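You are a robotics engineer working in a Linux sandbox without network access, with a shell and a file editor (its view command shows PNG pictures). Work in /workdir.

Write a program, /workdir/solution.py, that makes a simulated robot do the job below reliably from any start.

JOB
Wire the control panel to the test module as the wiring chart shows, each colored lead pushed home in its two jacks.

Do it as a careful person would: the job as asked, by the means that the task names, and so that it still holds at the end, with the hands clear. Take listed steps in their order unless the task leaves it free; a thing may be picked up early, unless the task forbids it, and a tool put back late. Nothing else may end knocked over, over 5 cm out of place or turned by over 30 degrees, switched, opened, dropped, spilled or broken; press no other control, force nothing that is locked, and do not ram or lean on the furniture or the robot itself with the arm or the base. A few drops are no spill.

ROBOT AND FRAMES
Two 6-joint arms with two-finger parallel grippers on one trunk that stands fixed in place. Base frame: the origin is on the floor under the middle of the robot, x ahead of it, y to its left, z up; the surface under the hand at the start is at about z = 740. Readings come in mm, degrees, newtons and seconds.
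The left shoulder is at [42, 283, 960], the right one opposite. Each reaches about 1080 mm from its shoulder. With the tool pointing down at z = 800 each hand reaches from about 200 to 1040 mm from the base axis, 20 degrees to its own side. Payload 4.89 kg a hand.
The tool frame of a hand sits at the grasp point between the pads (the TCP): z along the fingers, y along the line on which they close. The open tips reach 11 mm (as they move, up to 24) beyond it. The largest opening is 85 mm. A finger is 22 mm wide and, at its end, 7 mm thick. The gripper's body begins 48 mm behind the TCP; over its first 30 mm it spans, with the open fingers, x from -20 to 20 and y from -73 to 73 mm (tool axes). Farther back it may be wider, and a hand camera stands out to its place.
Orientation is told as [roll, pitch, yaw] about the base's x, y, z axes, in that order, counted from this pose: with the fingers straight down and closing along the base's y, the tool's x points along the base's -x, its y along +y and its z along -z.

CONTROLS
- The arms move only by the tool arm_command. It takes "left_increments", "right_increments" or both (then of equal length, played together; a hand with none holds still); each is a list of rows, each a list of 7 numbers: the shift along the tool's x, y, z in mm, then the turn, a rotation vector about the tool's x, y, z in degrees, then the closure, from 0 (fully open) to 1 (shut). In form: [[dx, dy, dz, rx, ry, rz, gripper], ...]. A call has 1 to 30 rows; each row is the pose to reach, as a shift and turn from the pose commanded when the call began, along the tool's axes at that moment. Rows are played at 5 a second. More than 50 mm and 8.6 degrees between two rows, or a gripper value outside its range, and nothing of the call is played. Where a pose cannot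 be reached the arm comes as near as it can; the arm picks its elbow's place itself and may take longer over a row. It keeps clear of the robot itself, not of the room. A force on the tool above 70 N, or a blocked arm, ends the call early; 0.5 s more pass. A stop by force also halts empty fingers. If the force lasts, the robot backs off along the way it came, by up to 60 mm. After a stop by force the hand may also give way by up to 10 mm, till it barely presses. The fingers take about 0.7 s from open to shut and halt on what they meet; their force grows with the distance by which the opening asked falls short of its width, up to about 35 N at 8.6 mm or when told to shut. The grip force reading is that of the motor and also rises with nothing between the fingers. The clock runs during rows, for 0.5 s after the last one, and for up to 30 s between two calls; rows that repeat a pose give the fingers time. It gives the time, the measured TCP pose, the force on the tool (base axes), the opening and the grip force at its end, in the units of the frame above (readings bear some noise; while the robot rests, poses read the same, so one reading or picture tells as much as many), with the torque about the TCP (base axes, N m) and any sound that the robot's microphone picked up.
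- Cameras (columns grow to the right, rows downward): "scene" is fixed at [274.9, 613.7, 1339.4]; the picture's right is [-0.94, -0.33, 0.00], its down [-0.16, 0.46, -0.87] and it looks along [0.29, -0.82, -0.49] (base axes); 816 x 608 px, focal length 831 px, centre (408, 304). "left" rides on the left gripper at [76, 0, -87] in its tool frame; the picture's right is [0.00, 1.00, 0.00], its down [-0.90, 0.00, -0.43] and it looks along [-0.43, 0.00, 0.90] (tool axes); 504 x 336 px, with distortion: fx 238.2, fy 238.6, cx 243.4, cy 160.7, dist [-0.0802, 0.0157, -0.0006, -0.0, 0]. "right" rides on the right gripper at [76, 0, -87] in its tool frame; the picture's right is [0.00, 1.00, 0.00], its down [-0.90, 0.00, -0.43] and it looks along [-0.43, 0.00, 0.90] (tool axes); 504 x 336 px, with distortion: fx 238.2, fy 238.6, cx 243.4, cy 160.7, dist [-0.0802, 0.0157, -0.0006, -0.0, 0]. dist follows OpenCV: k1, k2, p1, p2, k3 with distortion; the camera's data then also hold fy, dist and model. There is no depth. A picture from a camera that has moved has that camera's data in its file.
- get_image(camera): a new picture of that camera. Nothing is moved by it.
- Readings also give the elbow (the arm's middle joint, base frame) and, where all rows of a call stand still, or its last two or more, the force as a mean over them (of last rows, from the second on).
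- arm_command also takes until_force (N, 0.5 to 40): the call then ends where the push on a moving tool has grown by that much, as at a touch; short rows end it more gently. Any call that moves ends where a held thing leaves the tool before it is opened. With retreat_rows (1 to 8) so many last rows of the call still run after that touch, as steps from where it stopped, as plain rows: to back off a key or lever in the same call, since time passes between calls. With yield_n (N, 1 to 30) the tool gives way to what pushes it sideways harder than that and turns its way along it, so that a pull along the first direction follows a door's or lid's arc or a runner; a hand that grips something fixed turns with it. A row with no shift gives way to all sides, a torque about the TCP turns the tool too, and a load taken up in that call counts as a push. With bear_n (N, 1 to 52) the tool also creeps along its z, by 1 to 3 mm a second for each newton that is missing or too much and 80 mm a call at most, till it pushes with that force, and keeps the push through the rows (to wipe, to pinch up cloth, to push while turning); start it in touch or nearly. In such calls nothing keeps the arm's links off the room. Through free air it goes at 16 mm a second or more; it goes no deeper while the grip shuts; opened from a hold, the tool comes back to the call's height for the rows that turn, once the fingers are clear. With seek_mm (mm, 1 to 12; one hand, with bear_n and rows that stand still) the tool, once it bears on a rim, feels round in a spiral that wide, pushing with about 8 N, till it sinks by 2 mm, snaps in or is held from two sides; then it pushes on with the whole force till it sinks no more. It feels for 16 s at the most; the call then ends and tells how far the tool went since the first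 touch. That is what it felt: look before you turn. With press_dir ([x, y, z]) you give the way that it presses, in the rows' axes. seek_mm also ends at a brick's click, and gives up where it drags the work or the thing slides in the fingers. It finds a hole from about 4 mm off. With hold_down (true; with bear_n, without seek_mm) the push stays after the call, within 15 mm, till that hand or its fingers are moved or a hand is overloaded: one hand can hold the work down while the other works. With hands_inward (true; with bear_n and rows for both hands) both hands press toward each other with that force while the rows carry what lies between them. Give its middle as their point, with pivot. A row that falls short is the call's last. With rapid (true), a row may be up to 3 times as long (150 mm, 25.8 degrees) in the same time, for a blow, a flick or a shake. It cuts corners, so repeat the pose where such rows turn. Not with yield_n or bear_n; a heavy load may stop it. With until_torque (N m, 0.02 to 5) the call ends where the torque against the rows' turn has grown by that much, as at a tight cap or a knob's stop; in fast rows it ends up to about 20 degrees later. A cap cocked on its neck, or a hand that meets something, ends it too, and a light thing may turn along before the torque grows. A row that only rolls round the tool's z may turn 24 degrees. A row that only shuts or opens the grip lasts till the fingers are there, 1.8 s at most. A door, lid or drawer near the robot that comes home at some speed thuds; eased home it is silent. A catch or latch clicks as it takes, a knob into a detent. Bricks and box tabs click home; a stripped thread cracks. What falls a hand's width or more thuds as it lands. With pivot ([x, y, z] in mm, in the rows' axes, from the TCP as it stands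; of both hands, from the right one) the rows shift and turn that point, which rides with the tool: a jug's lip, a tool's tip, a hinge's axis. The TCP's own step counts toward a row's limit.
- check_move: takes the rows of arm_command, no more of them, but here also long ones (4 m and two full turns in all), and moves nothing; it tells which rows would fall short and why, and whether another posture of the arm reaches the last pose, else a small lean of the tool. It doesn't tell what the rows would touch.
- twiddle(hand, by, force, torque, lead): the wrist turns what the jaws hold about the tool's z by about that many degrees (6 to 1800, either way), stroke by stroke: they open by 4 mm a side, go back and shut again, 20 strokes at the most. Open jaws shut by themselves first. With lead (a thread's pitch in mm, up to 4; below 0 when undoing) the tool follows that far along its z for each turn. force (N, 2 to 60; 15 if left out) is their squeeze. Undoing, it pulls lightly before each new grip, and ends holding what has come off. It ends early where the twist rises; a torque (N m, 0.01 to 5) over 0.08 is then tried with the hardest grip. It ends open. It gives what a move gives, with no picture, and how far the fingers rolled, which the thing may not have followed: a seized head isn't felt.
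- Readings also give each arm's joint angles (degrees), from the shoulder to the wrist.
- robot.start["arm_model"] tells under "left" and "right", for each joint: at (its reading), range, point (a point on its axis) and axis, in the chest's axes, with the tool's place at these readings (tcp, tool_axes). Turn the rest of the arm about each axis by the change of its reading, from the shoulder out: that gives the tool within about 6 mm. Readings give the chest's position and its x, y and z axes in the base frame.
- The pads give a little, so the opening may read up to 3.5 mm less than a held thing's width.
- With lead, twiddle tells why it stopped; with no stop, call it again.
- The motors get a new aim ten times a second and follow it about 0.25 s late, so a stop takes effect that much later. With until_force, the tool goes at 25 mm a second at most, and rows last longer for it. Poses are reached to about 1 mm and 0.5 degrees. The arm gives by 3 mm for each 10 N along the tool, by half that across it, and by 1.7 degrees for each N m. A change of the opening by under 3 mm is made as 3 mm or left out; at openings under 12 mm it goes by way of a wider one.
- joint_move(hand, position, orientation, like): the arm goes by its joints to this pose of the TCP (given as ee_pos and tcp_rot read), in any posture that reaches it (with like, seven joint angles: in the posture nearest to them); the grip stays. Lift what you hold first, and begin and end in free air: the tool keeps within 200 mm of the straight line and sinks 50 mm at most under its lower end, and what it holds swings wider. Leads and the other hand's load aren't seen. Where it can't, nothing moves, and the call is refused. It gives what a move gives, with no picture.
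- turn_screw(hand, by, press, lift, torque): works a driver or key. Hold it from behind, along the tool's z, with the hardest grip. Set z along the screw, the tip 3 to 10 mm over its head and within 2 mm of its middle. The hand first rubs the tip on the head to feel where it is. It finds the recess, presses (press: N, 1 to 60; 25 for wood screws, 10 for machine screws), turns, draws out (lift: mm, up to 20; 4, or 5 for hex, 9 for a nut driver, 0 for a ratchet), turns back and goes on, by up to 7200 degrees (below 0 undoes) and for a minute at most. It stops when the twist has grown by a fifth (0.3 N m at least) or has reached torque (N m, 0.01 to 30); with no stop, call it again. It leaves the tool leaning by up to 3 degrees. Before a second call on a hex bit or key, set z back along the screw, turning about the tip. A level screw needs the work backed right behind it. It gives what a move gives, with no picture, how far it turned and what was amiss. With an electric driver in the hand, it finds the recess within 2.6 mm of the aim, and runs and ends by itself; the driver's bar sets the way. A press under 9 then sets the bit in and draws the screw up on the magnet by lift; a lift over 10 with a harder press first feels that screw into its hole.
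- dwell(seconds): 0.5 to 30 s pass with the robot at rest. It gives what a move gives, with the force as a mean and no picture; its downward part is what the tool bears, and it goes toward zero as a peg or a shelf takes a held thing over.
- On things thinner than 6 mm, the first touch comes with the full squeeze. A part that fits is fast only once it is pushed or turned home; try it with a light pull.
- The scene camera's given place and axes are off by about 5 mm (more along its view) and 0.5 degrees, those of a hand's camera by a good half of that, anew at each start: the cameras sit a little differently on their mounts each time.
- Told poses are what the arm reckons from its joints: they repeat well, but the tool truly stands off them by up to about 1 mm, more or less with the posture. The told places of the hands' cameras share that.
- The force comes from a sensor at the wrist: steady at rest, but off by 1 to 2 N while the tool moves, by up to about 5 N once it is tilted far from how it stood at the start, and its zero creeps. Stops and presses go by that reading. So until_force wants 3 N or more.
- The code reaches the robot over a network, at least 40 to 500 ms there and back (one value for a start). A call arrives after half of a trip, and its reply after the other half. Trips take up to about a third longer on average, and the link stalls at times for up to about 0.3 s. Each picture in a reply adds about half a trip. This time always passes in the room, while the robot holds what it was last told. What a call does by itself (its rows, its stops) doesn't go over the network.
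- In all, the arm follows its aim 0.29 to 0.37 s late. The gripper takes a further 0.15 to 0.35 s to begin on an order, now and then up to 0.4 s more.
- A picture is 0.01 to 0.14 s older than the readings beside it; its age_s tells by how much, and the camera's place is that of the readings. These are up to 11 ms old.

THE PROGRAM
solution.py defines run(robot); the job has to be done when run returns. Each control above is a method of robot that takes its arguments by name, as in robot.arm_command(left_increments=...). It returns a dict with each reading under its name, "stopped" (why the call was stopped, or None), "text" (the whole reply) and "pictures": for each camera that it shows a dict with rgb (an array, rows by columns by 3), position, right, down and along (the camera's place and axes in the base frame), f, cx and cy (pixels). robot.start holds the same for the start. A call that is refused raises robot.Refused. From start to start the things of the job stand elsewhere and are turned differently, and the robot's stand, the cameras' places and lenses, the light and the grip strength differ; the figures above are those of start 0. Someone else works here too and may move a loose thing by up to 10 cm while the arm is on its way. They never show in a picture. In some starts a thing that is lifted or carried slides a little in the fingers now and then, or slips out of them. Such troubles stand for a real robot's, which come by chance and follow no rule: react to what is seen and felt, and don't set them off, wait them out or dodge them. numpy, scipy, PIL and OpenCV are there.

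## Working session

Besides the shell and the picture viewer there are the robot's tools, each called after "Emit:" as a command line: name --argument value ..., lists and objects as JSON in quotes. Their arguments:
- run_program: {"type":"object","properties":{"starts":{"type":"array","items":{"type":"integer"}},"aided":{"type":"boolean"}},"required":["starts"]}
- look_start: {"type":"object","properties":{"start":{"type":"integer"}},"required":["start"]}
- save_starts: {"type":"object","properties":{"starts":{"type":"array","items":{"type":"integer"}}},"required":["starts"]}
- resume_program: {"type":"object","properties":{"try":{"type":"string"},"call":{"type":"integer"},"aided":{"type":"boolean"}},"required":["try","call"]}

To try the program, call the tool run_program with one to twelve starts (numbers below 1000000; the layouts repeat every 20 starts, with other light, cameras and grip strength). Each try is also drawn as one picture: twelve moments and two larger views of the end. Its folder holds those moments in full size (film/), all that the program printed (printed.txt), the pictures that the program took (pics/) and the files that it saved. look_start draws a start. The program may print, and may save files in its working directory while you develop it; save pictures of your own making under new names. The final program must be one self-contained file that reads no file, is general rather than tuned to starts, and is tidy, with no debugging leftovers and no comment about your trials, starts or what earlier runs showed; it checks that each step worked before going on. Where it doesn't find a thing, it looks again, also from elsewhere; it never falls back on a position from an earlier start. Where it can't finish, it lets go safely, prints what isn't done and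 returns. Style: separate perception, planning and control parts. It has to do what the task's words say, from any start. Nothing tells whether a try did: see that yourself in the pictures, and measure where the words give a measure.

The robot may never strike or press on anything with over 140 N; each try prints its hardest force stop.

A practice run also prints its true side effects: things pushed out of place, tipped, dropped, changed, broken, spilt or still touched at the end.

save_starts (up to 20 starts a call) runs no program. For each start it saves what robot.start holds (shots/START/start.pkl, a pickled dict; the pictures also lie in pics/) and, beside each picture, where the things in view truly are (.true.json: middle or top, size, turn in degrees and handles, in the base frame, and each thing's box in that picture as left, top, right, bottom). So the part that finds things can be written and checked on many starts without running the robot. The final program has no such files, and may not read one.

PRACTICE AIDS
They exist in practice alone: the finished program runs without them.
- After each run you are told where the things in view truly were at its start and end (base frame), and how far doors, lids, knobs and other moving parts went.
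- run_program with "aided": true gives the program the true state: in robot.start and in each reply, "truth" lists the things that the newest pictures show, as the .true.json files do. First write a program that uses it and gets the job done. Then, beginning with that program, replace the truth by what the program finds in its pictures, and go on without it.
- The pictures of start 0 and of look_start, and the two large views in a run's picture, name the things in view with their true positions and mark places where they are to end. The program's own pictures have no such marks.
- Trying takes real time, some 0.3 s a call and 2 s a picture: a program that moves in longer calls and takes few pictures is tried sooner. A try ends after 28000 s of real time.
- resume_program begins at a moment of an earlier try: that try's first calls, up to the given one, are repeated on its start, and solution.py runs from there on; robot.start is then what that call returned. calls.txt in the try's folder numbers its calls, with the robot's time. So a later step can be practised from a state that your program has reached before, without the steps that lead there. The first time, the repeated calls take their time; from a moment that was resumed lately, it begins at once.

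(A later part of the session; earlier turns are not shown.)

```bash
cd /workdir && wc -l src/*.py && cat src/a_head.py src/b_view.py
```

```text
   94 src/a_head.py
   78 src/b_view.py
  101 src/c_jacks.py
   79 src/d_chart.py
  245 src/e_plugs.py
  161 src/f_plan.py
   77 src/g_arm.py
  291 src/h_job.py
 1126 total
"""Wire the control panel to the test module as the wiring chart shows.

The right hand does the work and carries the only camera that is used.  Lengths are in mm,
angles in degrees, forces in N; places are in the base frame unless said otherwise.
"""
import functools
import itertools
from dataclasses import dataclass

import cv2
import numpy as np
from scipy import ndimage
from scipy.optimize import least_squares
from scipy.spatial.transform import Rotation

# ----------------------------------------------------------------------------------------------
# Dimensions of the things and of the hand
# ----------------------------------------------------------------------------------------------
UP = np.array([0.0, 0.0, 1.0])
NOMINAL_TABLE = 740.0
JACK_HEIGHT = 40.0                  # a jack's axis over the table
RING_RADIUS = 7.0                   # the light ring round a jack
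LABEL_RISE = 19.5                   # a label's middle over its jack
BOX_HEIGHT = 70.0                   # the front edge of panel and module
BOX_OVERHANG = 42.0                 # how far a box reaches beyond its outermost jack
CORD_LENGTH = 355.0
CORD_RADIUS = 2.0
BODY_HALF = np.array([13.0, 6.5, 6.5])
TAIL_LENGTH = 11.0                  # the cone between a plug's body and its cord
PIN_LENGTH = {"red": 9.0, "yellow": 9.0, "green": 13.5, "blue": 13.5}
COLOURS = tuple(PIN_LENGTH)

TIP_REACH = 24.0                    # fingertips beyond the TCP at small openings
FINGER_HALF_WIDTH = 11.0
FINGER_THICKNESS = 8.0
FULL_OPENING = 85.0
TOOL_DOWN = np.diag([-1.0, 1.0, -1.0])


def unit(v):
    return np.asarray(v, float) / np.linalg.norm(v)


def turn(yaw=0.0, pitch=0.0, roll=0.0):
    return Rotation.from_euler("xyz", [roll, pitch, yaw], degrees=True).as_matrix()


def heading(v):
    return float(np.degrees(np.arctan2(v[1], v[0])))


def wrap(angle):
    return (angle + 180.0) % 360.0 - 180.0


@dataclass
class Pose:
    """A place and axes (the columns of R)."""
    p: np.ndarray
    R: np.ndarray

    def to_world(self, points):
        return np.asarray(points, float) @ self.R.T + self.p

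    def to_local(self, points):
        return (np.asarray(points, float) - self.p) @ self.R

    def __mul__(self, other):
        return Pose(self.to_world(other.p), self.R @ other.R)

    def inverse(self):
        return Pose(-self.p @ self.R, self.R.T)

    def shifted(self, shift):
        return Pose(self.p + shift, self.R)

    def at_height(self, z):
        return Pose(np.array([self.p[0], self.p[1], z]), self.R)

    def nudged(self, change):
        """This pose after a shift and a turn (six numbers) in its own axes."""
        return self * Pose(np.asarray(change[:3], float),
                           Rotation.from_rotvec(change[3:6], degrees=True).as_matrix())


def level(pose):
    """The same place and heading, without pitch and roll."""
    return Pose(pose.p, turn(heading(pose.R[:, 0])))


def tool_pose(place, yaw=0.0, pitch=0.0):
    return Pose(np.asarray(place, float), turn(yaw, pitch) @ TOOL_DOWN)


# ----------------------------------------------------------------------------------------------
# Perception: pictures
# ----------------------------------------------------------------------------------------------
class View:
    """A picture with its camera; mount_error is the true camera's pose in the told one's axes."""

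    def __init__(self, picture, mount_error=np.zeros(6)):
        self.rgb = np.asarray(picture["rgb"], np.float32)
        self.grey = self.rgb.mean(axis=2)
        u, _, vt = np.linalg.svd(np.array([picture[k] for k in ("right", "down", "along")], float).T)
        self.told = Pose(np.array(picture["position"], float), u @ vt)
        self.camera = self.told.nudged(mount_error)
        self.focal = np.array([picture["f"], picture.get("fy", picture["f"])], float)
        self.centre = np.array([picture["cx"], picture["cy"]], float)
        self.distortion = np.array(picture.get("dist", np.zeros(5)), float)

    def project(self, points, camera=None):
        q = (camera or self.camera).to_local(points)
        depth = np.maximum(q[..., 2], 1.0)
        x, y = np.clip(q[..., 0] / depth, -2, 2), np.clip(q[..., 1] / depth, -2, 2)
        k1, k2, p1, p2, k3 = self.distortion
        r = x * x + y * y
        gain = 1 + r * (k1 + r * (k2 + r * k3))
        bent = np.stack([x * gain + 2 * p1 * x * y + p2 * (r + 2 * x * x),
                         y * gain + 2 * p2 * x * y + p1 * (r + 2 * y * y)], axis=-1)
        return bent * self.focal + self.centre

    def rays(self, pixels):
        matrix = np.array([[self.focal[0], 0, self.centre[0]], [0, self.focal[1], self.centre[1]], [0, 0, 1]])
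        flat = cv2.undistortPoints(np.asarray(pixels, float).reshape(-1, 1, 2), matrix, self.distortion)
        return np.c_[flat.reshape(-1, 2), np.ones(len(flat))] @ self.camera.R.T

    def shows(self, points, margin=0):
        pixels = self.project(points)
        size = np.array(self.grey.shape[::-1])
        return np.all((pixels >= margin) & (pixels <= size - 1 - margin), axis=-1)

    def sample(self, image, points):
        """The values of an image of this view at a 2-D array of points in space; 0 outside it."""
        pixels = self.project(points).astype(np.float32)
        return cv2.remap(image, pixels[..., 0], pixels[..., 1], cv2.INTER_LINEAR)


def plane_grid(origin, across, down, half_width, half_height, step):
    """Points of a rectangle in space, laid out as the rows and columns of a picture."""
    columns = np.arange(-round(half_width / step), round(half_width / step) + 1) * step
    rows = np.arange(-round(half_height / step), round(half_height / step) + 1) * step
    return np.asarray(origin, float) + columns[None, :, None] * across + rows[:, None, None] * down


# Each lead's colour as (log R/G, log B/G), counted from the colour of the table.
LEAD_CHROMA = {"red": (1.0, -0.2), "yellow": (0.32, -1.15), "green": (-0.52, -0.58), "blue": (-0.26, 0.42)}


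def table_colour(view, front):
    """The table's colour just before the boxes; it sets the white balance for the leads' colours."""
    patch = plane_grid(front.to_world([-70, 0, -JACK_HEIGHT]), front.R[:, 1], front.R[:, 0], 190, 55, 3.0)
    return np.median(view.sample(view.rgb, patch)[view.shows(patch)], axis=0)


def chroma_of(view, table):
    logs = np.log(cv2.GaussianBlur(view.rgb, (0, 0), 0.7) / table + 0.03)
    return np.dstack([logs[..., 0] - logs[..., 1], logs[..., 2] - logs[..., 1]])


def colour_maps(view, table):
    """For each lead colour, a picture from 0 to 1 of how much each pixel is of that colour."""
    chroma = chroma_of(view, table)
    length = np.linalg.norm(chroma, axis=2) + 1e-6
    maps = {}
    for colour, typical in LEAD_CHROMA.items():
        along = chroma @ unit(typical)
        strength = np.clip((along / np.linalg.norm(typical) - 0.25) / 0.4, 0, 1)
        off_hue = np.degrees(np.arccos(np.clip(along / length, -1, 1)))
        maps[colour] = (strength * np.clip((38 - off_hue) / 12, 0, 1)).astype(np.float32)
    return maps
```

```bash
cd /workdir && cat src/e_plugs.py
```

```text
# ----------------------------------------------------------------------------------------------
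# Perception: the plugs.  A plug's pose sits in the middle of its body, with x toward the pin.
# ----------------------------------------------------------------------------------------------
BODY_POINTS = np.array([np.multiply(corner, BODY_HALF - 1.8 * (np.arange(3) != full))
                        for corner in itertools.product((-1, 1), repeat=3) for full in range(3)])
TAIL_POINTS = np.array([(x, radius * np.cos(a), radius * np.sin(a))
                        for x, radius in ((-BODY_HALF[0], 4.0), (-BODY_HALF[0] - TAIL_LENGTH, 2.4))
                        for a in np.arange(12) * np.pi / 6])
DISC = cv2.getStructuringElement(cv2.MORPH_ELLIPSE, (5, 5))


@dataclass
class Bench:
    """What stays in place: the jacks from left to right, and the table's colour."""
    jacks: list
    tint: np.ndarray = None

    def __post_init__(self):
        places = np.array([jack.p for jack in self.jacks])
        self.front = Pose(places.mean(axis=0), face_axes(places))
        self.table = self.front.p[2] - JACK_HEIGHT
        self.half_width = np.abs(self.front.to_local(places)[:, 1]).max() + BOX_OVERHANG

    def seat(self, jack, gap=0.0):
        """The pose of a plug in a jack, with a gap between its body and the face."""
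        return self.jacks[jack].nudged([-BODY_HALF[0] - gap, 0, 0, 0, 0, 0])


class LeadView:
    """A view with its maps of the leads' colours; the boxes have colours too and are blanked out."""

    def __init__(self, view, bench):
        self.view = view
        rays = view.rays(np.mgrid[:view.grey.shape[1], :view.grey.shape[0]].T.reshape(-1, 2)) @ bench.front.R
        eye = bench.front.to_local(view.camera.p)
        boxes = np.zeros(len(rays), bool)
        for height in (-JACK_HEIGHT, BOX_HEIGHT - JACK_HEIGHT):
            hits = eye + rays * ((height - eye[2]) / np.minimum(rays[:, 2:], -1e-3))
            boxes |= (hits[:, 0] > -1) & (np.abs(hits[:, 1]) < bench.half_width)
        self.boxes = boxes.reshape(view.grey.shape).astype(np.float32)
        self.maps = {colour: seen * (1 - self.boxes) for colour, seen in colour_maps(view, bench.tint).items()}
        dark = cv2.GaussianBlur(view.grey, (0, 0), 1.0) < 0.3 * bench.tint.mean()
        self.bare = ((np.linalg.norm(chroma_of(view, bench.tint), axis=2) < 0.2) & ~dark).astype(np.float32)
        dark[:int(view.centre[1]) + 15] = False
        fingers = ndimage.binary_opening(dark & (sum(self.maps.values()) < 0.5), iterations=2)
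        self.fingers = ndimage.binary_dilation(fingers, iterations=2).astype(np.float32)

    def cover(self, colour):
        """Where a thing of this colour can't be made out: under other leads and before the boxes."""
        return np.max([self.maps[c] for c in COLOURS if c != colour] + [self.boxes], axis=0)


def plug_outline(view, pose, pixels):
    """How far (in pixels) each pixel lies inside the outline of a plug's body and tail."""
    depths = []
    for points in (BODY_POINTS, TAIL_POINTS):
        shown = view.project(pose.to_world(points))
        hull = shown[cv2.convexHull(shown.astype(np.float32), returnPoints=False).ravel()]
        edges = np.roll(hull, -1, axis=0) - hull
        inward = np.c_[-edges[:, 1], edges[:, 0]] / (np.linalg.norm(edges, axis=1)[:, None] + 1e-9)
        depths.append((pixels @ inward.T - (hull * inward).sum(axis=1)).min(axis=1))
    return np.maximum(*depths)


def pixels_round(view, pose, margin):
    """The pixels in a box round a plug's outline."""
    shown = view.project(pose.to_world(np.r_[BODY_POINTS, TAIL_POINTS]))
    size = np.array(view.grey.shape[::-1])
    low = np.clip(shown.min(axis=0) - margin, 0, size).astype(int)
    high = np.clip(shown.max(axis=0) + margin + 1, 0, size).astype(int)
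    return np.mgrid[low[0]:high[0], low[1]:high[1]].reshape(2, -1).T


@dataclass
class PlugFit:
    pose: Pose
    filled: float       # share of the outline, where not hidden, that has the plug's colour
    misfit: float       # area on which outline and colour disagree, as a share of the outline's
    tail: float         # share of the tail that has the plug's colour or is hidden

    @property
    def sound(self):
        return self.filled > 0.68 and self.misfit < 0.42 and self.tail > 0.5


def fit_plug(looks, colour, prior, spread, start=None):
    """Fit a plug's outline to its colour in some views; spread is how well the prior is known."""
    others = [ndimage.maximum_filter(look.cover(colour), footprint=DISC) for look in looks]
    change = np.zeros(7)
    if start is not None:
        offset = prior.inverse() * start
        change[:6] = np.r_[offset.p, Rotation.from_matrix(offset.R).as_rotvec(degrees=True)]

    def gather(margin):
        pose, samples = prior.nudged(change), []
        for look, other in zip(looks, others):
            pixels = pixels_round(look.view, pose, margin)
            neck, end = look.view.project(pose.to_world([[-BODY_HALF[0], 0, 0], [-BODY_HALF[0] - TAIL_LENGTH, 0, 0]]))
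            keep = (plug_outline(look.view, pose, pixels) > -margin) & ((pixels - end) @ (neck - end) > 0)
            index = tuple(pixels[keep].T[::-1])
            samples.append((look.view, pixels[keep], look.maps[colour][index], 1 - other[index]))
        return samples

    def drawn(x, view, pixels, softness):
        return 0.5 + 0.5 * np.tanh((plug_outline(view, prior.nudged(x), pixels) + x[6]) / softness)

    def misfit(x, samples, softness):
        errors = [(drawn(x, view, pixels, softness) - seen) * weight for view, pixels, seen, weight in samples]
        return np.concatenate(errors + [x / np.r_[spread, 0.5] * 0.7])

    for margin, softness in ((9, 3.0), (5, 1.5), (4, 1.1)):
        samples = gather(margin)
        change = least_squares(misfit, change, args=(samples, softness), x_scale=[1, 1, 1, 4, 4, 4, 0.5],
                               diff_step=None, xtol=1e-3, ftol=1e-4, max_nfev=20).x
    pose = prior.nudged(change)
    sums = []
    for view, pixels, seen, weight in gather(4):
        model = drawn(change, view, pixels, 1.1)
        sums.append([weight @ model, weight @ (model * seen), weight @ np.abs(model - seen)])
    areas, fills, errors = np.array(sums).T
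    filled = min(fills.sum() / (areas.sum() + 5), ((fills + 20) / (areas + 20)).min())
    tail = pose.to_world([[(-BODY_HALF[0] - k, 0, 0) for k in np.linspace(4, TAIL_LENGTH + 3, 8)]])
    covered = np.mean([look.view.sample(np.maximum(look.maps[colour], other), tail) for look, other in zip(looks, others)])
    return PlugFit(pose, filled, errors.sum() / (areas.sum() + 5), covered)


def plug_template(yaw):
    """Weights that answer to a plug seen from above: its body and tail against what borders them."""
    grid = plane_grid(np.zeros(3), np.array([0, 1.0, 0]), np.array([1.0, 0, 0]), 34, 34, 1.0) @ turn(yaw)
    x, y = grid[..., 0], np.abs(grid[..., 1])
    inside = ((np.abs(x) < 12) & (y < 5.5)) | ((x < 0) & (x > -30) & (y < 2))
    near = ((np.abs(x) < 16) & (y < 9.5)) | ((x < 0) & (y < 5))
    border = (x < 27) & (x > -28) & (y < 14) & ~near
    return (inside / inside.sum() - 0.8 * border / border.sum()).astype(np.float32)


PLUG_TEMPLATES = {yaw: plug_template(yaw) for yaw in range(-180, 180, 12)}


def spot_plugs(look, colour, middle, half_width, half_depth):
    """Likely poses, best first, of plugs that lie in a level rectangle."""
    points = plane_grid(middle, np.array([0, 1.0, 0]), np.array([1.0, 0, 0]), half_width, half_depth, 1.0)
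    own = look.view.sample(look.maps[colour], points)
    evidence = np.maximum(own, 0.5 * look.view.sample(look.cover(colour) - look.boxes, points))
    scores = np.array([cv2.filter2D(evidence, -1, t, borderType=cv2.BORDER_CONSTANT) for t in PLUG_TEMPLATES.values()])
    in_the_open = cv2.blur(look.view.sample(look.bare, points), (61, 61)) > 0.2
    best = scores.max(axis=0) * (cv2.blur(own, (11, 11)) > 0.25) * in_the_open
    peaks = sorted(np.argwhere((best == ndimage.maximum_filter(best, 19)) & (best > 0.42)), key=lambda ij: -best[tuple(ij)])
    yaws = list(PLUG_TEMPLATES)
    return [Pose(points[i, j], turn(yaws[scores[:, i, j].argmax()])) for i, j in peaks[:7]]


LYING_SPREAD = np.array([10.0, 10.0, 2.0, 6.0, 4.0, 20.0])
CLOSE_SPREAD = np.array([10.0, 10.0, 4.0, 6.0, 8.0, 20.0])
HELD_SPREAD = np.array([4.0, 0.7, 0.1, 1.0, 10.0, 2.0])


def has_cord(look, colour, plug):
    """Whether a thin line of the plug's colour, with bare table on both sides, leads away from its tail."""
    radii, along = np.arange(30.0, 100.0, 3.0)[:, None], np.arange(-110.0, 111.0)
    angles = np.clip(along / radii, -2.0, 2.0)
    arcs = level(plug).to_world(np.dstack([-radii * np.cos(angles), radii * np.sin(angles), 0 * angles]))
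    bare = ndimage.maximum_filter1d(look.view.sample(look.bare, arcs), 15) > 0.5
    lines = (look.view.sample(look.maps[colour], arcs) > 0.4) & np.roll(bare, 10, 1) & np.roll(bare, -10, 1)
    hits = (lines & (np.abs(angles) < 1.5)).any(axis=1)
    return hits.sum() >= max(4, 0.35 * (hits | look.view.shows(arcs[:, len(along) // 2])).sum())


def find_plugs(look, bench, colour):
    """Fits of the plugs of a colour that lie before the boxes."""
    middle = bench.front.to_world([-210, 0, BODY_HALF[2] - JACK_HEIGHT])
    found = []
    for guess in spot_plugs(look, colour, middle, 480, 220):
        both_ways = [guess.nudged([0, 0, 0, 0, 0, yaw]) for yaw in (0, 180)]
        fits = [fit_plug([look], colour, prior, LYING_SPREAD) for prior in both_ways if has_cord(look, colour, prior)]
        found += sorted((fit for fit in fits if fit.sound), key=lambda fit: fit.misfit - 0.3 * fit.tail)[:1]
    return found


def same_plug(first, second):
    x, y, _ = first.to_local(second.p)
    return abs(x) < 22 and abs(y) < 10


def refind_plug(looks, bench, colour, guess):
    """The pose of the plug near a guess, fitted to all the views, or None."""
    guess = level(guess).at_height(bench.table + BODY_HALF[2])
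    for prior in [guess] + spot_plugs(looks[-1], colour, guess.p, 50, 50):
        fit = fit_plug(looks, colour, prior, CLOSE_SPREAD)
        if fit.sound and has_cord(looks[-1], colour, fit.pose):
            return fit.pose
    return None


def sits_in_jack(look, bench, colour, jack):
    """Whether a plug's tail stands out where it should before a jack."""
    tail = bench.seat(jack).to_world([[(x, y, 0) for y in range(-4, 5)] for x in range(-26, -14)])
    return look.view.sample(look.maps[colour], tail).max(axis=1).mean() > 0.45


def free_spot(look, bench, colour, near):
    """The place near a point, away from other leads, that is best for laying a plug down."""
    x, y, _ = bench.front.to_local(near)
    points = plane_grid(bench.front.to_world([-130, y, 15 - JACK_HEIGHT]), bench.front.R[:, 1], bench.front.R[:, 0], 100, 110, 2.0)
    clutter = cv2.blur(look.view.sample(look.cover(colour), points), (25, 35), anchor=(12, 24))
    local = bench.front.to_local(points)
    cost = 10 * clutter + np.hypot(local[..., 0] - x, local[..., 1] - y) / 100
    cost[(local[..., 0] > -70) | (local[..., 0] < -190) | (np.abs(local[..., 1]) > bench.half_width)] = np.inf
    return points.reshape(-1, 3)[cost.argmin()]


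def map_cords(looks, bench, colour, plug):
    """Points along the middle of the cords, and of other plugs, that several views show round a plug.

    Returns the points and, for each, whether it has the plug's colour.
    """
    flat = plane_grid(level(plug).to_world([-10, 0, 0]), level(plug).R[:, 1], level(plug).R[:, 0], 33, 75, 1.5)
    heights = bench.table + np.arange(CORD_RADIUS, 44, 1.5)
    points = np.concatenate([np.dstack([flat[..., :2], np.full(flat.shape[:2], z)]) for z in heights])
    shape = (len(heights),) + flat.shape[:2]
    masks = []
    for look in looks:
        own = np.zeros(look.view.grey.shape, np.float32)
        pixels = pixels_round(look.view, plug, 3)
        own[tuple(pixels.T[::-1])] = plug_outline(look.view, plug, pixels) > -2.5
        masks.append(own)
    found = []
    for lead in COLOURS:
        seen, hidden = [], []
        for look, own in zip(looks, masks):
            shown = cv2.GaussianBlur(look.maps[lead] * (1 - own * (lead == colour)), (0, 0), 1.0)
            cover = np.max([look.cover(lead), look.fingers, own * (lead == colour)], axis=0)
            seen.append(look.view.sample(shown, points).reshape(shape))
            hidden.append(1 - look.view.sample(1 - cover, points).reshape(shape))
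        seen, hidden = np.array(seen), np.array(hidden)
        agreed = ((seen + hidden).min(axis=0) > 0.4) & ((seen > 0.4).sum(axis=0) >= 2)
        score = agreed * np.maximum(seen, 0.5 * hidden).sum(axis=0)
        weights = np.clip(score - score.max(axis=0) + 0.15, 0, None) * agreed
        best = score.max(axis=0)
        taken = (best > 0) & (best > ndimage.maximum_filter(best, 5) - 0.3)
        middle = np.tensordot(heights, weights, 1)[taken] / weights.sum(axis=0)[taken]
        found.append(np.c_[flat[taken][:, :2], middle])
    return np.concatenate(found), np.repeat([lead == colour for lead in COLOURS], [len(part) for part in found])
```

```bash
cd /workdir && cat src/f_plan.py src/g_arm.py
```

```text
# ----------------------------------------------------------------------------------------------
# Planning: which plug comes next
# ----------------------------------------------------------------------------------------------
@dataclass
class Task:
    colour: str
    plug: Pose
    jack: int


def assign_jacks(bench, colour, plugs, jacks):
    """Pair a lead's loose plugs with its free jacks (left one first) so that the cord makes no loop."""
    if len(plugs) == 2:
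        ahead = plugs[0].R[:, 0] + plugs[1].R[:, 0]
        if np.cross(ahead, plugs[0].p - plugs[1].p)[2] < 0:
            plugs = plugs[::-1]
    elif plugs:
        jacks = sorted(jacks, key=lambda jack: np.linalg.norm(bench.jacks[jack].p - plugs[0].p))
    return [Task(colour, plug, jack) for plug, jack in zip(plugs, jacks)]


def cord_course(first, second):
    """A likely course of the cord between two plugs, seen from above."""
    s = np.linspace(0, 1, 70)[:, None]
    a, b = (plug.to_world([-BODY_HALF[0] - TAIL_LENGTH, 0, 0])[:2] for plug in (first, second))
    for reach in range(20, 300, 8):
        course = ((1 - s) ** 3 * a + 3 * s * (1 - s) ** 2 * (a - reach * first.R[:2, 0])
                  + 3 * s ** 2 * (1 - s) * (b - reach * second.R[:2, 0]) + s ** 3 * b)
        if np.linalg.norm(np.diff(course, axis=0), axis=1).sum() > CORD_LENGTH:
            break
    return course


def next_task(bench, wiring, seated, tasks, failures):
    """The first step of the order in which the fewest plugs get buried under cords and seated plugs.

    A plug that has failed again and again waits for the others.
    """
    by_jack = {task.jack: task for task in tasks}

    @functools.cache
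    def burden(jack, colour, ends_seated):
        """What one lead, with these of its ends seated, adds to the trouble of taking a plug."""
        task, ends = by_jack[jack], []
        trouble = 0.0
        for end, is_seated in zip(wiring[colour], ends_seated):
            if is_seated:
                ends.append(bench.seat(end))
                trouble += 10.0 * hand_collides(plug_points(ends[-1]), level(task.plug), -5, 26, bench.table + 1, 6)
            elif end in by_jack:
                ends.append(by_jack[end].plug)
        if len(ends) < 2:
            return trouble
        course = cord_course(*ends)
        if colour == task.colour:
            course = course[20:] if jack == wiring[colour][0] else course[:-20]
            if not any(ends_seated):
                other = by_jack[sum(wiring[colour]) - jack].plug
                trouble += (np.linalg.norm(bench.jacks[jack].p - other.p) / 350) ** 4
        distance = np.linalg.norm(course - task.plug.p[:2], axis=1).min()
        trouble += np.exp(-(distance / 30) ** 2) * (1.0 if any(ends_seated) else 0.5)
        return trouble

    def cost(done, jack):
        now = sum(burden(jack, colour, tuple(end in done for end in ends)) for colour, ends in wiring.items())
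        return now + least_cost(done | {jack})

    @functools.cache
    def least_cost(done):
        return min((cost(done, jack) for jack in by_jack if jack not in done), default=0.0)

    return min(tasks, key=lambda task: (failures[task.jack] // 3, cost(frozenset(seated), task.jack)))


# ----------------------------------------------------------------------------------------------
# Planning: how to take a plug.  The hand points down and the fingers close across the plug.
# ----------------------------------------------------------------------------------------------
@dataclass
class Grasp:
    landing: float      # where, along the plug, the fingers come down
    place: float        # where they close, having pushed the cords on the way aside
    opening: float
    tips: float         # the height of the fingertips in the base frame
    draw: float = 0.0   # if the body is out of reach: how far to draw the plug out by its cord or its pin


def plug_points(pose):
    pin = [[x, 0, 2] for x in np.linspace(BODY_HALF[0], BODY_HALF[0] + max(PIN_LENGTH.values()), 5)]
    return pose.to_world(np.r_[BODY_POINTS, BODY_POINTS * [0.3, 1, 1], TAIL_POINTS, pin])


def fixed_points(bench, seated):
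    """Points on the tops of the boxes and on the seated plugs."""
    top = plane_grid(bench.front.to_world([32, 0, BOX_HEIGHT - JACK_HEIGHT]), bench.front.R[:, 1],
                     bench.front.R[:, 0], bench.half_width, 32, 8.0)
    return np.concatenate([top.reshape(-1, 3)] + [plug_points(bench.seat(jack)) for jack in seated])


def hand_collides(points, plug, place, opening, tips, margin):
    """Whether the hand, coming down at a place along a plug, would meet any of the points."""
    x, y, _ = plug.to_local(points).T
    rise = points[:, 2] - tips + margin
    half_length = np.interp(rise, [37, 38], [FINGER_HALF_WIDTH, 20])
    half_width = opening / 2 + np.interp(rise, [0, 37, 44, 45, 67], [FINGER_THICKNESS, 12, 12, 31, 39])
    return bool(np.any((rise > 0) & (np.abs(x - place) < half_length + margin) & (np.abs(y) < half_width + margin)))


def plan_grasp(bench, plug, cords, own, loose, fixed, rather_draw):
    """The way to take a plug that keeps clear of what is fixed and disturbs the cords least, or None.

    cords and own come from map_cords; loose and fixed are points on loose plugs and on fixed things.
    """
    nose_up = plug.R[2, 0] > 0.07
    places = {-9: 0.0, -5: 6.0, -13: 3.0} if nose_up else {-5: 0.0, -1: 3.0, -9: 2.0, -13: 8.0}
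    plug = level(plug)
    floor = max(plug.p[2] - BODY_HALF[2] - 1.0, bench.table)
    x, y, _ = plug.to_local(cords).T
    y, height = np.abs(y), cords[:, 2] - floor
    outward = plug.R[:, 0] @ -bench.front.R[:, 0]
    stations = np.arange(-117, 64, 4)
    options = []
    for opening, lift in itertools.product((26.0, 19.0), (1.5, 5.0)):
        tips = floor + lift
        own_cord = own & (x < -BODY_HALF[0]) & (y < opening / 2 - 1) & (height < 15)
        met = np.clip((height + CORD_RADIUS - lift) / 3, 0, 1) * ~own_cord
        met *= np.clip((opening / 2 + FINGER_THICKNESS + 1 + 0.1 * height - y) / 2, 0, 1)
        snags = met * (y < BODY_HALF[1]) * (height < 13) * (np.abs(x) > BODY_HALF[0])
        blocked = np.array([hand_collides(fixed, plug, at, opening, tips, 2.0) for at in stations])

        def way_cost(start, end):
            """What it costs to go along the table: cords are nearly taut when pushed away from the boxes."""
            if blocked[(stations >= min(start, end)) & (stations <= max(start, end))].any():
                return np.inf
            way = np.sign(end - start)
            pushed = np.clip((end - x) * way + FINGER_HALF_WIDTH + 5, 0, None) * ((x - start) * way > 0)
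            return 0.1 * abs(end - start) + (met @ pushed) * (0.015 if way * outward > 0.3 else 0.005)

        for landing in range(-65, 44, 4):
            base = (opening < 25) + 2 * (lift > 2) + 2 * met[np.abs(x - landing) < FINGER_HALF_WIDTH + 1.5].sum()
            base += 150 * hand_collides(loose, plug, landing, opening, tips, 1.0)
            dragged = 3 * snags[(x > min(landing, 0)) & (x < max(landing, 0))].sum()
            for place, dislike in places.items():
                sweep = 0 if place == landing else 6 + dragged
                options.append((base + dislike + sweep + way_cost(landing, place), Grasp(landing, place, opening, tips)))
            draw = landing + 5 + 8 * np.sign(landing)
            holds = (own_cord & (np.abs(x - landing) < 6)).any() if landing < -36 else landing < -28 or 2 < landing < 20
            if holds and lift < 2 and bench.front.to_local(plug.to_world([draw, 0, 0]))[0] > -230:
                cost = base + dragged + (-40 if rather_draw else 35) + way_cost(landing, landing + draw)
                options.append((cost, Grasp(landing, landing, opening, tips, draw)))
    cost, grasp = min(options, key=lambda option: option[0])
    print('  grasp', (grasp.landing, grasp.place, grasp.opening, round(grasp.tips - bench.table, 1)), round(min(cost, 999), 1), len(cords))  # DEV
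    return grasp if cost < np.inf else None


def plug_in_hand(bench, tool, plug, flip):
    """A lying plug's pose in the frame of the tool that has closed on it, centring it and setting it straight."""
    pitch = -np.degrees(np.arcsin(plug.R[2, 0]))
    place = np.r_[plug.p[:2], max(plug.p[2] - 0.7, bench.table + BODY_HALF[2])] + level(plug).R[:, 0]
    return Pose(tool.to_local(place) * [1, 0, 1], TOOL_DOWN @ turn(flip, pitch if abs(pitch) > 3 else 0.0))


# ----------------------------------------------------------------------------------------------
# Control: the arm
# ----------------------------------------------------------------------------------------------
LIGHT_TOUCH = 4.0


class Arm:
    """Moves one hand to poses in the base frame and keeps its latest readings."""

    def __init__(self, robot, side):
        self.robot, self.side = robot, side
        self.reply = robot.start
        self.closure = max(0.0, 1.0 - self.opening / FULL_OPENING)
        self.sounds = ""

    @property
    def pose(self):
        roll, pitch, yaw = self.reply[self.side + "_tcp_rot"]
        return Pose(np.array(self.reply[self.side + "_ee_pos"], float), turn(yaw, pitch, roll) @ TOOL_DOWN)

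    @property
    def opening(self):
        return self.reply[self.side + "_grip_width"]

    @property
    def force(self):
        return np.array(self.reply[self.side + "_contact_force"], float)

    def picture(self):
        return self.robot.get_image(camera=self.side)["pictures"][self.side]

    def move(self, *path, opening=None, guard=None, step=45.0, rest=1):
        """Go straight from pose to pose, stopping at a push of guard newtons. True if not stopped."""
        if opening is not None:
            self.closure = 1.0 - opening / FULL_OPENING
        poses = []
        for start, end in zip((self.pose,) + path, path):
            leg = start.inverse() * end
            twist = Rotation.from_matrix(leg.R).as_rotvec(degrees=True)
            count = int(np.ceil(max(np.linalg.norm(leg.p) / step, np.linalg.norm(twist) / 7.0, 1.0)))
            poses += [start.nudged(np.r_[leg.p, twist] * k / count) for k in range(1, count + 1)]
        poses += [path[-1] if path else self.pose] * rest
        options = {"until_force": guard} if guard else {}
        return all(self.play(poses[k:k + 30], **options) for k in range(0, len(poses), 30))

    def play(self, poses, **options):
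        rows = []
        for pose in poses:
            change = self.pose.inverse() * pose
            row = np.r_[change.p, Rotation.from_matrix(change.R).as_rotvec(degrees=True), self.closure]
            rows.append(np.round(row, 4).tolist())
        self.reply = self.robot.arm_command(**{self.side + "_increments": rows}, **options)
        self.sounds += str(self.reply.get("heard") or "")
        return not self.reply["stopped"]

    def grip(self, opening):
        self.move(opening=opening, rest=3)

    def press(self, point, force, **options):
        """Push with a force along the x axis of a pose that is given in the tool's frame."""
        self.play([self.pose] * 10, bear_n=force, press_dir=point.R[:, 0].tolist(), pivot=point.p.tolist(), **options)

    def ease_off(self, unloaded):
        """Give way to a cord that pulls on the hand; unloaded is the force that was read without it."""
        pull = (self.force - unloaded) * [1, 1, 0]
        if np.linalg.norm(pull) > 0.8:
            self.move(self.pose.shifted(8 * unit(pull)), guard=LIGHT_TOUCH)

    def rise(self, height):
        """Go straight up without dragging a cord along."""
        unloaded = self.force if np.linalg.norm(self.force) < 2 else np.zeros(3)
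        for guard in (LIGHT_TOUCH,) * 4 + (None,):
            if self.pose.p[2] > height - 2 or self.move(self.pose.at_height(height), guard=guard):
                return
            self.ease_off(unloaded)
```

```bash
cd /workdir && cat src/h_job.py dev/rec.py
```

```text
# ----------------------------------------------------------------------------------------------
# Control: the job
# ----------------------------------------------------------------------------------------------
CLEAR_HEIGHT = 112.0                # the TCP over the table where the fingers clear the boxes
CARRY_HEIGHT = 60.0                 # a carried plug over the table
RELEASE_OPENING = 26.0
OVERVIEWS = ([-140, 0, 215], [-220, -130, 190], [-220, 130, 190], [-70, -150, 170], [-70, 130, 170], [-270, 0, 200])
MOST_ATTEMPTS = 45


class Setback(Exception):
    """A step didn't work."""


class Job:
    def __init__(self, robot):
        self.arm, self.idle_arm = Arm(robot, "right"), Arm(robot, "left")
        self.mount_error = np.zeros(6)
        self.bench = self.wiring = self.overview = None
        self.seated, self.checked = set(), set()
        self.failures = [0] * 8
        self.mirages = []           # (colour, pose) of what looked like a plug only from afar
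        self.held = None            # (colour, pose in the tool's frame) of the plug in the hand

    # --- moving and looking ---
    def go(self, *path, **options):
        if not self.arm.move(*path, **options):
            raise Setback("the arm was stopped on its way")

    def travel(self, pose, opening=None):
        """Go to a pose by way of a height at which the fingers clear the boxes."""
        clear = (self.bench.table if self.bench else NOMINAL_TABLE) + CLEAR_HEIGHT
        if self.arm.pose.p[2] < clear - 12:
            self.arm.rise(clear)
        self.go(*([pose] if pose.p[2] >= clear else [pose.at_height(clear), pose]), opening=opening, rest=2)

    def view(self):
        return View(self.arm.picture(), self.mount_error)

    def look(self):
        return LeadView(self.view(), self.bench)

    def colour_of(self, jack):
        return next(colour for colour, jacks in self.wiring.items() if jack in jacks)

    # --- the survey ---
    def measure_jacks(self):
        """Find the jacks from afar, then measure them closely. Returns the close views."""
        for place in ([490, 0, 960], [520, -90, 950], [520, 90, 950], [430, 0, 980], [560, 0, 980]):
            self.travel(tool_pose(place, 0, -40), FULL_OPENING)
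            rows = find_jack_rows(self.view())
            if rows is None:
                continue
            pictures = []
            for row in rows:
                face = Pose(row.mean(axis=0), face_axes(row))
                for offset, yaw, pitch in (([-30, 25, 95], -25, -5), ([-36, 0, 60], 0, -40), ([-35, -25, 85], 25, -20)):
                    self.go(face * tool_pose(offset, yaw, pitch), rest=2)
                    pictures.append(self.arm.picture())
            if calibration := calibrate(pictures, rows):
                self.bench, self.mount_error = Bench(calibration[0]), calibration[1]
                return [View(picture, self.mount_error) for picture in pictures]
        raise Setback("the jacks weren't found")

    def survey(self):
        views = self.measure_jacks()
        labels = [jack_label(views, jack) for jack in self.bench.jacks]
        front = self.bench.front
        self.travel(front * tool_pose(OVERVIEWS[0], 0, -8))
        self.bench.tint = table_colour(self.view(), front)
        for offset, pitch in (([20, 0, 235], -57), ([-10, 0, 220], -62), ([0, 60, 240], -55), ([0, -60, 240], -55)):
            self.travel(front * tool_pose(offset, 0, pitch))
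            self.wiring = read_chart(self.view(), self.bench.tint, front, labels)
            if self.wiring:
                return
        raise Setback("the chart couldn't be read")

    def take_stock(self):
        """Look over the table, and see which plugs are still in their jacks."""
        self.travel(self.bench.front * tool_pose(OVERVIEWS[0], 0, -8), FULL_OPENING)
        self.overview = self.look()
        for jack in sorted(self.seated):
            if not sits_in_jack(self.overview, self.bench, self.colour_of(jack), jack):
                print('  missing', jack)  # DEV
                self.press_again(jack)
                self.travel(self.bench.front * tool_pose(OVERVIEWS[0], 0, -8), FULL_OPENING)

    def find_tasks(self):
        """The loose plugs with their jacks, looking from more places while one is missing or in doubt."""
        free = {colour: [jack for jack in jacks if jack not in self.seated] for colour, jacks in self.wiring.items()}
        found = {colour: [] for colour in COLOURS}

        def doubt(colour, fit):
            return fit.misfit + 0.3 * sum(c == colour and same_plug(fit.pose, pose) for c, pose in self.mirages)

        for offset in OVERVIEWS:
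            wanted = [c for c in COLOURS if sum(doubt(c, fit) < 0.3 for fit in found[c]) < len(free[c])]
            if not wanted:
                break
            if offset is not OVERVIEWS[0]:
                self.travel(self.bench.front * tool_pose(offset, 0, -8))
            look = self.overview if offset is OVERVIEWS[0] else self.look()
            for colour in wanted:
                fits = sorted(found[colour] + find_plugs(look, self.bench, colour), key=lambda fit: doubt(colour, fit))
                found[colour] = [fit for k, fit in enumerate(fits) if not any(same_plug(f.pose, fit.pose) for f in fits[:k])]
        plugs = {colour: [fit.pose for fit in found[colour][:len(free[colour])]] for colour in COLOURS}
        return [task for colour in COLOURS for task in assign_jacks(self.bench, colour, plugs[colour], free[colour])]

    # --- taking a plug ---
    def examine(self, task, flip):
        """The plug's exact pose and three close views of it."""
        looks, plug, front = [], task.plug, self.bench.front
        for offset, opening in (([58, 45, 118], 60), ([18, -45, 118], 60), ([-10, 0, 104], 40)):
            pose = level(plug).at_height(self.bench.table).nudged([0, 0, 0, 0, 0, flip]) * tool_pose(offset)
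            self.travel(pose.shifted(-front.R[:, 0] * max(0.0, front.to_local(pose.p)[0])), opening)
            looks.append(self.look())
            refound = refind_plug(looks, self.bench, task.colour, plug)
            plug = refound or plug
        if refound is None:
            self.mirages.append((task.colour, task.plug))
            raise Setback("the plug isn't where it was seen")
        return plug, looks

    def take(self, task, others):
        """Grip the plug's body, or else draw it out to where that can be done."""
        flip = 180 * (task.plug.R[:, 0] @ self.bench.front.R[:, 0] < -0.45)
        plug, looks = self.examine(task, flip)
        loose = np.concatenate([np.empty((0, 3))] + [plug_points(other) for other in others if not same_plug(plug, other)])
        cords, own = map_cords(looks, self.bench, task.colour, plug)
        grasp = plan_grasp(self.bench, plug, cords, own, loose, fixed_points(self.bench, self.seated),
                           rather_draw=self.failures[task.jack] % 3 == 2)
        DEV('take', task=task, plug=plug, cords=cords, own=own, loose=loose, grasp=grasp, seated=set(self.seated))  # DEV
        if grasp is None:
            raise Setback("the plug can't be reached")
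        lane = level(plug).at_height(grasp.tips + TIP_REACH)

        def at(place, rise=0.0):
            return lane * tool_pose([place, 0, rise], flip)

        self.go(at(grasp.landing, 78), opening=grasp.opening, rest=2)
        unloaded = self.arm.force
        if not self.arm.move(at(grasp.landing), guard=LIGHT_TOUCH, step=10):
            print('  descent stopped', (self.arm.pose.p - at(grasp.landing).p).round(1))  # DEV
            if self.arm.pose.p[2] - TIP_REACH > plug.p[2] + 0.5:
                raise Setback("the fingers came down on something")
            lane = lane.at_height(self.arm.pose.p[2] + 1.0)
        if grasp.landing != grasp.place:
            self.arm.move(at(grasp.place + 5 * np.sign(grasp.place - grasp.landing)), guard=LIGHT_TOUCH, step=10)
            self.arm.move(at(grasp.place), guard=LIGHT_TOUCH, step=10)
        self.look()  # DEV
        self.arm.grip(0)
        if grasp.draw:
            if not self.arm.move(at(grasp.place + grasp.draw, 2), guard=LIGHT_TOUCH, step=10):
                self.arm.ease_off(unloaded)
            raise Setback("the plug had to be drawn into the open first")
        if not self.holds_body():
            raise Setback(f"the fingers don't hold the plug alone {self.arm.opening}")
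        self.held = task.colour, plug_in_hand(self.bench, self.arm.pose, plug, flip)
        pitch = -np.degrees(np.arcsin(plug.R[2, 0]))
        if flip or not -12 < pitch < 25:
            self.lift_out()
            raise Setback("the plug had to be laid straight first")

    def holds_body(self):
        return abs(self.arm.opening - 2 * BODY_HALF[1]) < 1.8

    def move_plug(self, *path, guard=5.0):
        """Carry the held plug through some poses, giving way if its cord or another goes taut."""
        unloaded = self.arm.force
        if not self.arm.move(*(pose * self.held[1].inverse() for pose in path), guard=guard, step=15):
            self.arm.ease_off(unloaded)
            raise Setback("the plug was held back or lost on its way")

    def lift_out(self):
        """Draw the plug from under any cord on its pin, and lift it."""
        back = self.arm.pose * self.held[1]
        back = back.shifted(UP - 12 * level(back).R[:, 0])
        self.move_plug(back, back.at_height(self.bench.table + CARRY_HEIGHT))

    # --- putting it in ---
    def carry(self, jack):
        """Bring the plug before its jack, and see that it still sits in the fingers as it was taken."""
        self.lift_out()
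        self.move_plug(self.bench.seat(jack, 66).at_height(self.bench.table + CARRY_HEIGHT))
        colour, in_hand = self.held
        expected = self.arm.pose * in_hand
        fit = fit_plug([self.look()], colour, expected, HELD_SPREAD)
        d = expected.inverse() * fit.pose  # DEV
        print('  held', d.p.round(1), Rotation.from_matrix(d.R).as_rotvec(degrees=True).round(1), np.round([fit.filled, fit.misfit, fit.tail], 2), self.arm.opening)  # DEV
        DEV('held', task=dict(colour=colour), held=in_hand, tool=self.arm.pose)  # DEV
        if not (self.holds_body() and fit.sound and abs(expected.to_local(fit.pose.p)[0]) < 3.5):
            raise Setback("the plug has slid in the fingers")

    def insert(self, jack):
        colour, in_hand = self.held
        pin, seat = PIN_LENGTH[colour], functools.partial(self.bench.seat, jack)

        def gap():
            return -seat().to_local((self.arm.pose * in_hand).p)[0]

        self.move_plug(seat(pin + 9).at_height(self.bench.table + CARRY_HEIGHT), seat(pin + 9))
        self.move_plug(seat(pin + 5))
        self.arm.sounds = ""
        self.arm.move(seat(-4) * in_hand.inverse(), guard=LIGHT_TOUCH, step=1.5)
        touch = gap()  # DEV
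        self.arm.press(in_hand, 25, seek_mm=5)
        for force in (25, 35):
            if "snap" not in self.arm.sounds and gap() < pin - 1.5 and self.holds_body():
                print('  again', round(gap(), 1))  # DEV
                self.arm.press(in_hand, force, yield_n=2)
        d = seat().inverse() * (self.arm.pose * in_hand)  # DEV
        print('  push', round(touch, 1), d.p.round(1), Rotation.from_matrix(d.R).as_rotvec(degrees=True).round(1), 'snap' in self.arm.sounds)  # DEV
        if not self.holds_body() or ("snap" not in self.arm.sounds and gap() > 2.0):
            self.arm.move(self.arm.pose.shifted(-(pin + 8) * seat().R[:, 0]), guard=35)
            self.arm.rise(self.arm.pose.p[2] + CARRY_HEIGHT - JACK_HEIGHT)
            raise Setback("the plug didn't go home")
        self.held = None
        self.seated.add(jack)
        self.checked.clear()
        self.arm.grip(RELEASE_OPENING)

    def press_again(self, jack):
        """Grip a seated plug and push it once more, since a tug on its cord may have eased it out."""
        tool = self.bench.seat(jack) * tool_pose([-9, 0, TIP_REACH - 4])
        self.travel(tool.at_height(self.bench.table + CLEAR_HEIGHT), RELEASE_OPENING)
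        self.arm.move(tool, guard=LIGHT_TOUCH, step=10)
        if self.arm.pose.p[2] < tool.p[2] + 4:
            self.arm.grip(0)
            if self.arm.opening < 9:
                self.seated.remove(jack)
            else:
                self.arm.sounds = ""; before = self.arm.pose.p  # DEV
                self.arm.press(tool.inverse() * self.bench.seat(jack), 28, yield_n=2)
                if self.arm.sounds or not self.holds_body(): print('  pressed', jack, self.arm.sounds, (self.arm.pose.p - before).round(1), self.arm.opening)  # DEV
            self.arm.grip(RELEASE_OPENING)
        else: print('  not pressed', jack)  # DEV
        self.checked.add(jack)

    def let_go(self):
        """Lay down the plug that the fingers hold, open them and lift the hand."""
        if self.held and self.arm.opening > 6:
            colour, in_hand = self.held
            plug = self.arm.pose * in_hand
            if plug.p[2] > self.bench.table + 25:
                askew = heading(self.bench.front.R.T @ plug.R[:, 0])
                yaw = heading(-self.arm.pose.R[:, 0]) - np.clip(askew, -100, 100)
                tool = tool_pose(free_spot(self.overview, self.bench, colour, plug.p), yaw).at_height(self.arm.pose.p[2])
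                self.arm.move(tool, guard=LIGHT_TOUCH, step=15)
                self.arm.move(self.arm.pose.at_height(self.bench.table + TIP_REACH + 3), guard=LIGHT_TOUCH, step=10)
        self.held = None
        if self.arm.closure == 1.0:
            self.arm.grip(max(self.arm.opening, 10.0) + 10.0)
        self.arm.rise((self.bench.table if self.bench else NOMINAL_TABLE) + CLEAR_HEIGHT)

    # --- the whole ---
    def wire_next(self):
        tasks = self.find_tasks()
        if not tasks:
            raise Setback("no loose plug was found")
        task = next_task(self.bench, self.wiring, self.seated, tasks, self.failures)
        print(task.colour, task.jack, task.plug.p.round(), round(heading(task.plug.R[:, 0])), len(tasks), self.arm.reply['time_s'])  # DEV
        try:
            self.take(task, [other.plug for other in tasks if other is not task])
            self.carry(task.jack)
            self.insert(task.jack)
        except Setback:
            self.failures[task.jack] += 1
            raise

    def wire(self):
        for _ in range(MOST_ATTEMPTS):
            try:
                self.take_stock()
                if len(self.seated) < 8:
                    self.wire_next()
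                elif len(self.checked) == 8:
                    return
                else:
                    for jack in range(8):
                        self.press_again(jack)
            except Setback as setback:
                print("  Setback:", setback)
                self.let_go()


def run(robot):
    job = Job(robot)
    job.idle_arm.move(tool_pose([420, 520, 1080]))
    job.survey()
    job.wire()
    print('seated', len(job.seated), 'failures', sum(job.failures))


# ---- development recorder (not part of the final program)
import pickle as _pickle, time as _time, sys as _sys, builtins as _b
_inner_run = run
_LOG = []
def _plain(v):
    if isinstance(v, Pose): return ('Pose', v.p, v.R)
    if hasattr(v, '__dataclass_fields__'): return {k: _plain(getattr(v, k)) for k in v.__dataclass_fields__}
    return v
def DEV(tag, **kw):
    _LOG.append(('DEV', tag, {k: _plain(v) for k, v in kw.items()}, []))
def print(*a):
    _LOG.append(('print', ' '.join(map(str, a)), {}, []))
    if not str(a[0]).startswith(('  ', 'red', 'green', 'blue', 'yellow', 'chart')): _b.print(*a)
class _Rec:
    def __init__(s, robot):
        s._r = robot; s.start = robot.start; s.Refused = robot.Refused
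    def __getattr__(s, name):
        f = getattr(s._r, name)
        def call(**kw):
            fr = _sys._getframe(1); where = []
            while fr is not None and len(where) < 8 and fr.f_code.co_name != 'run':
                where.append(fr.f_code.co_name); fr = fr.f_back
            r = f(**kw)
            _LOG.append((name, kw, r, where))
            return r
        return call
def run(robot):
    del _LOG[:]
    try:
        _inner_run(_Rec(robot))
    finally:
        _pickle.dump(dict(start=robot.start, log=_LOG), open('log.pkl', 'wb'))
        _b.print('cpu', round(_time.process_time(), 1))
```

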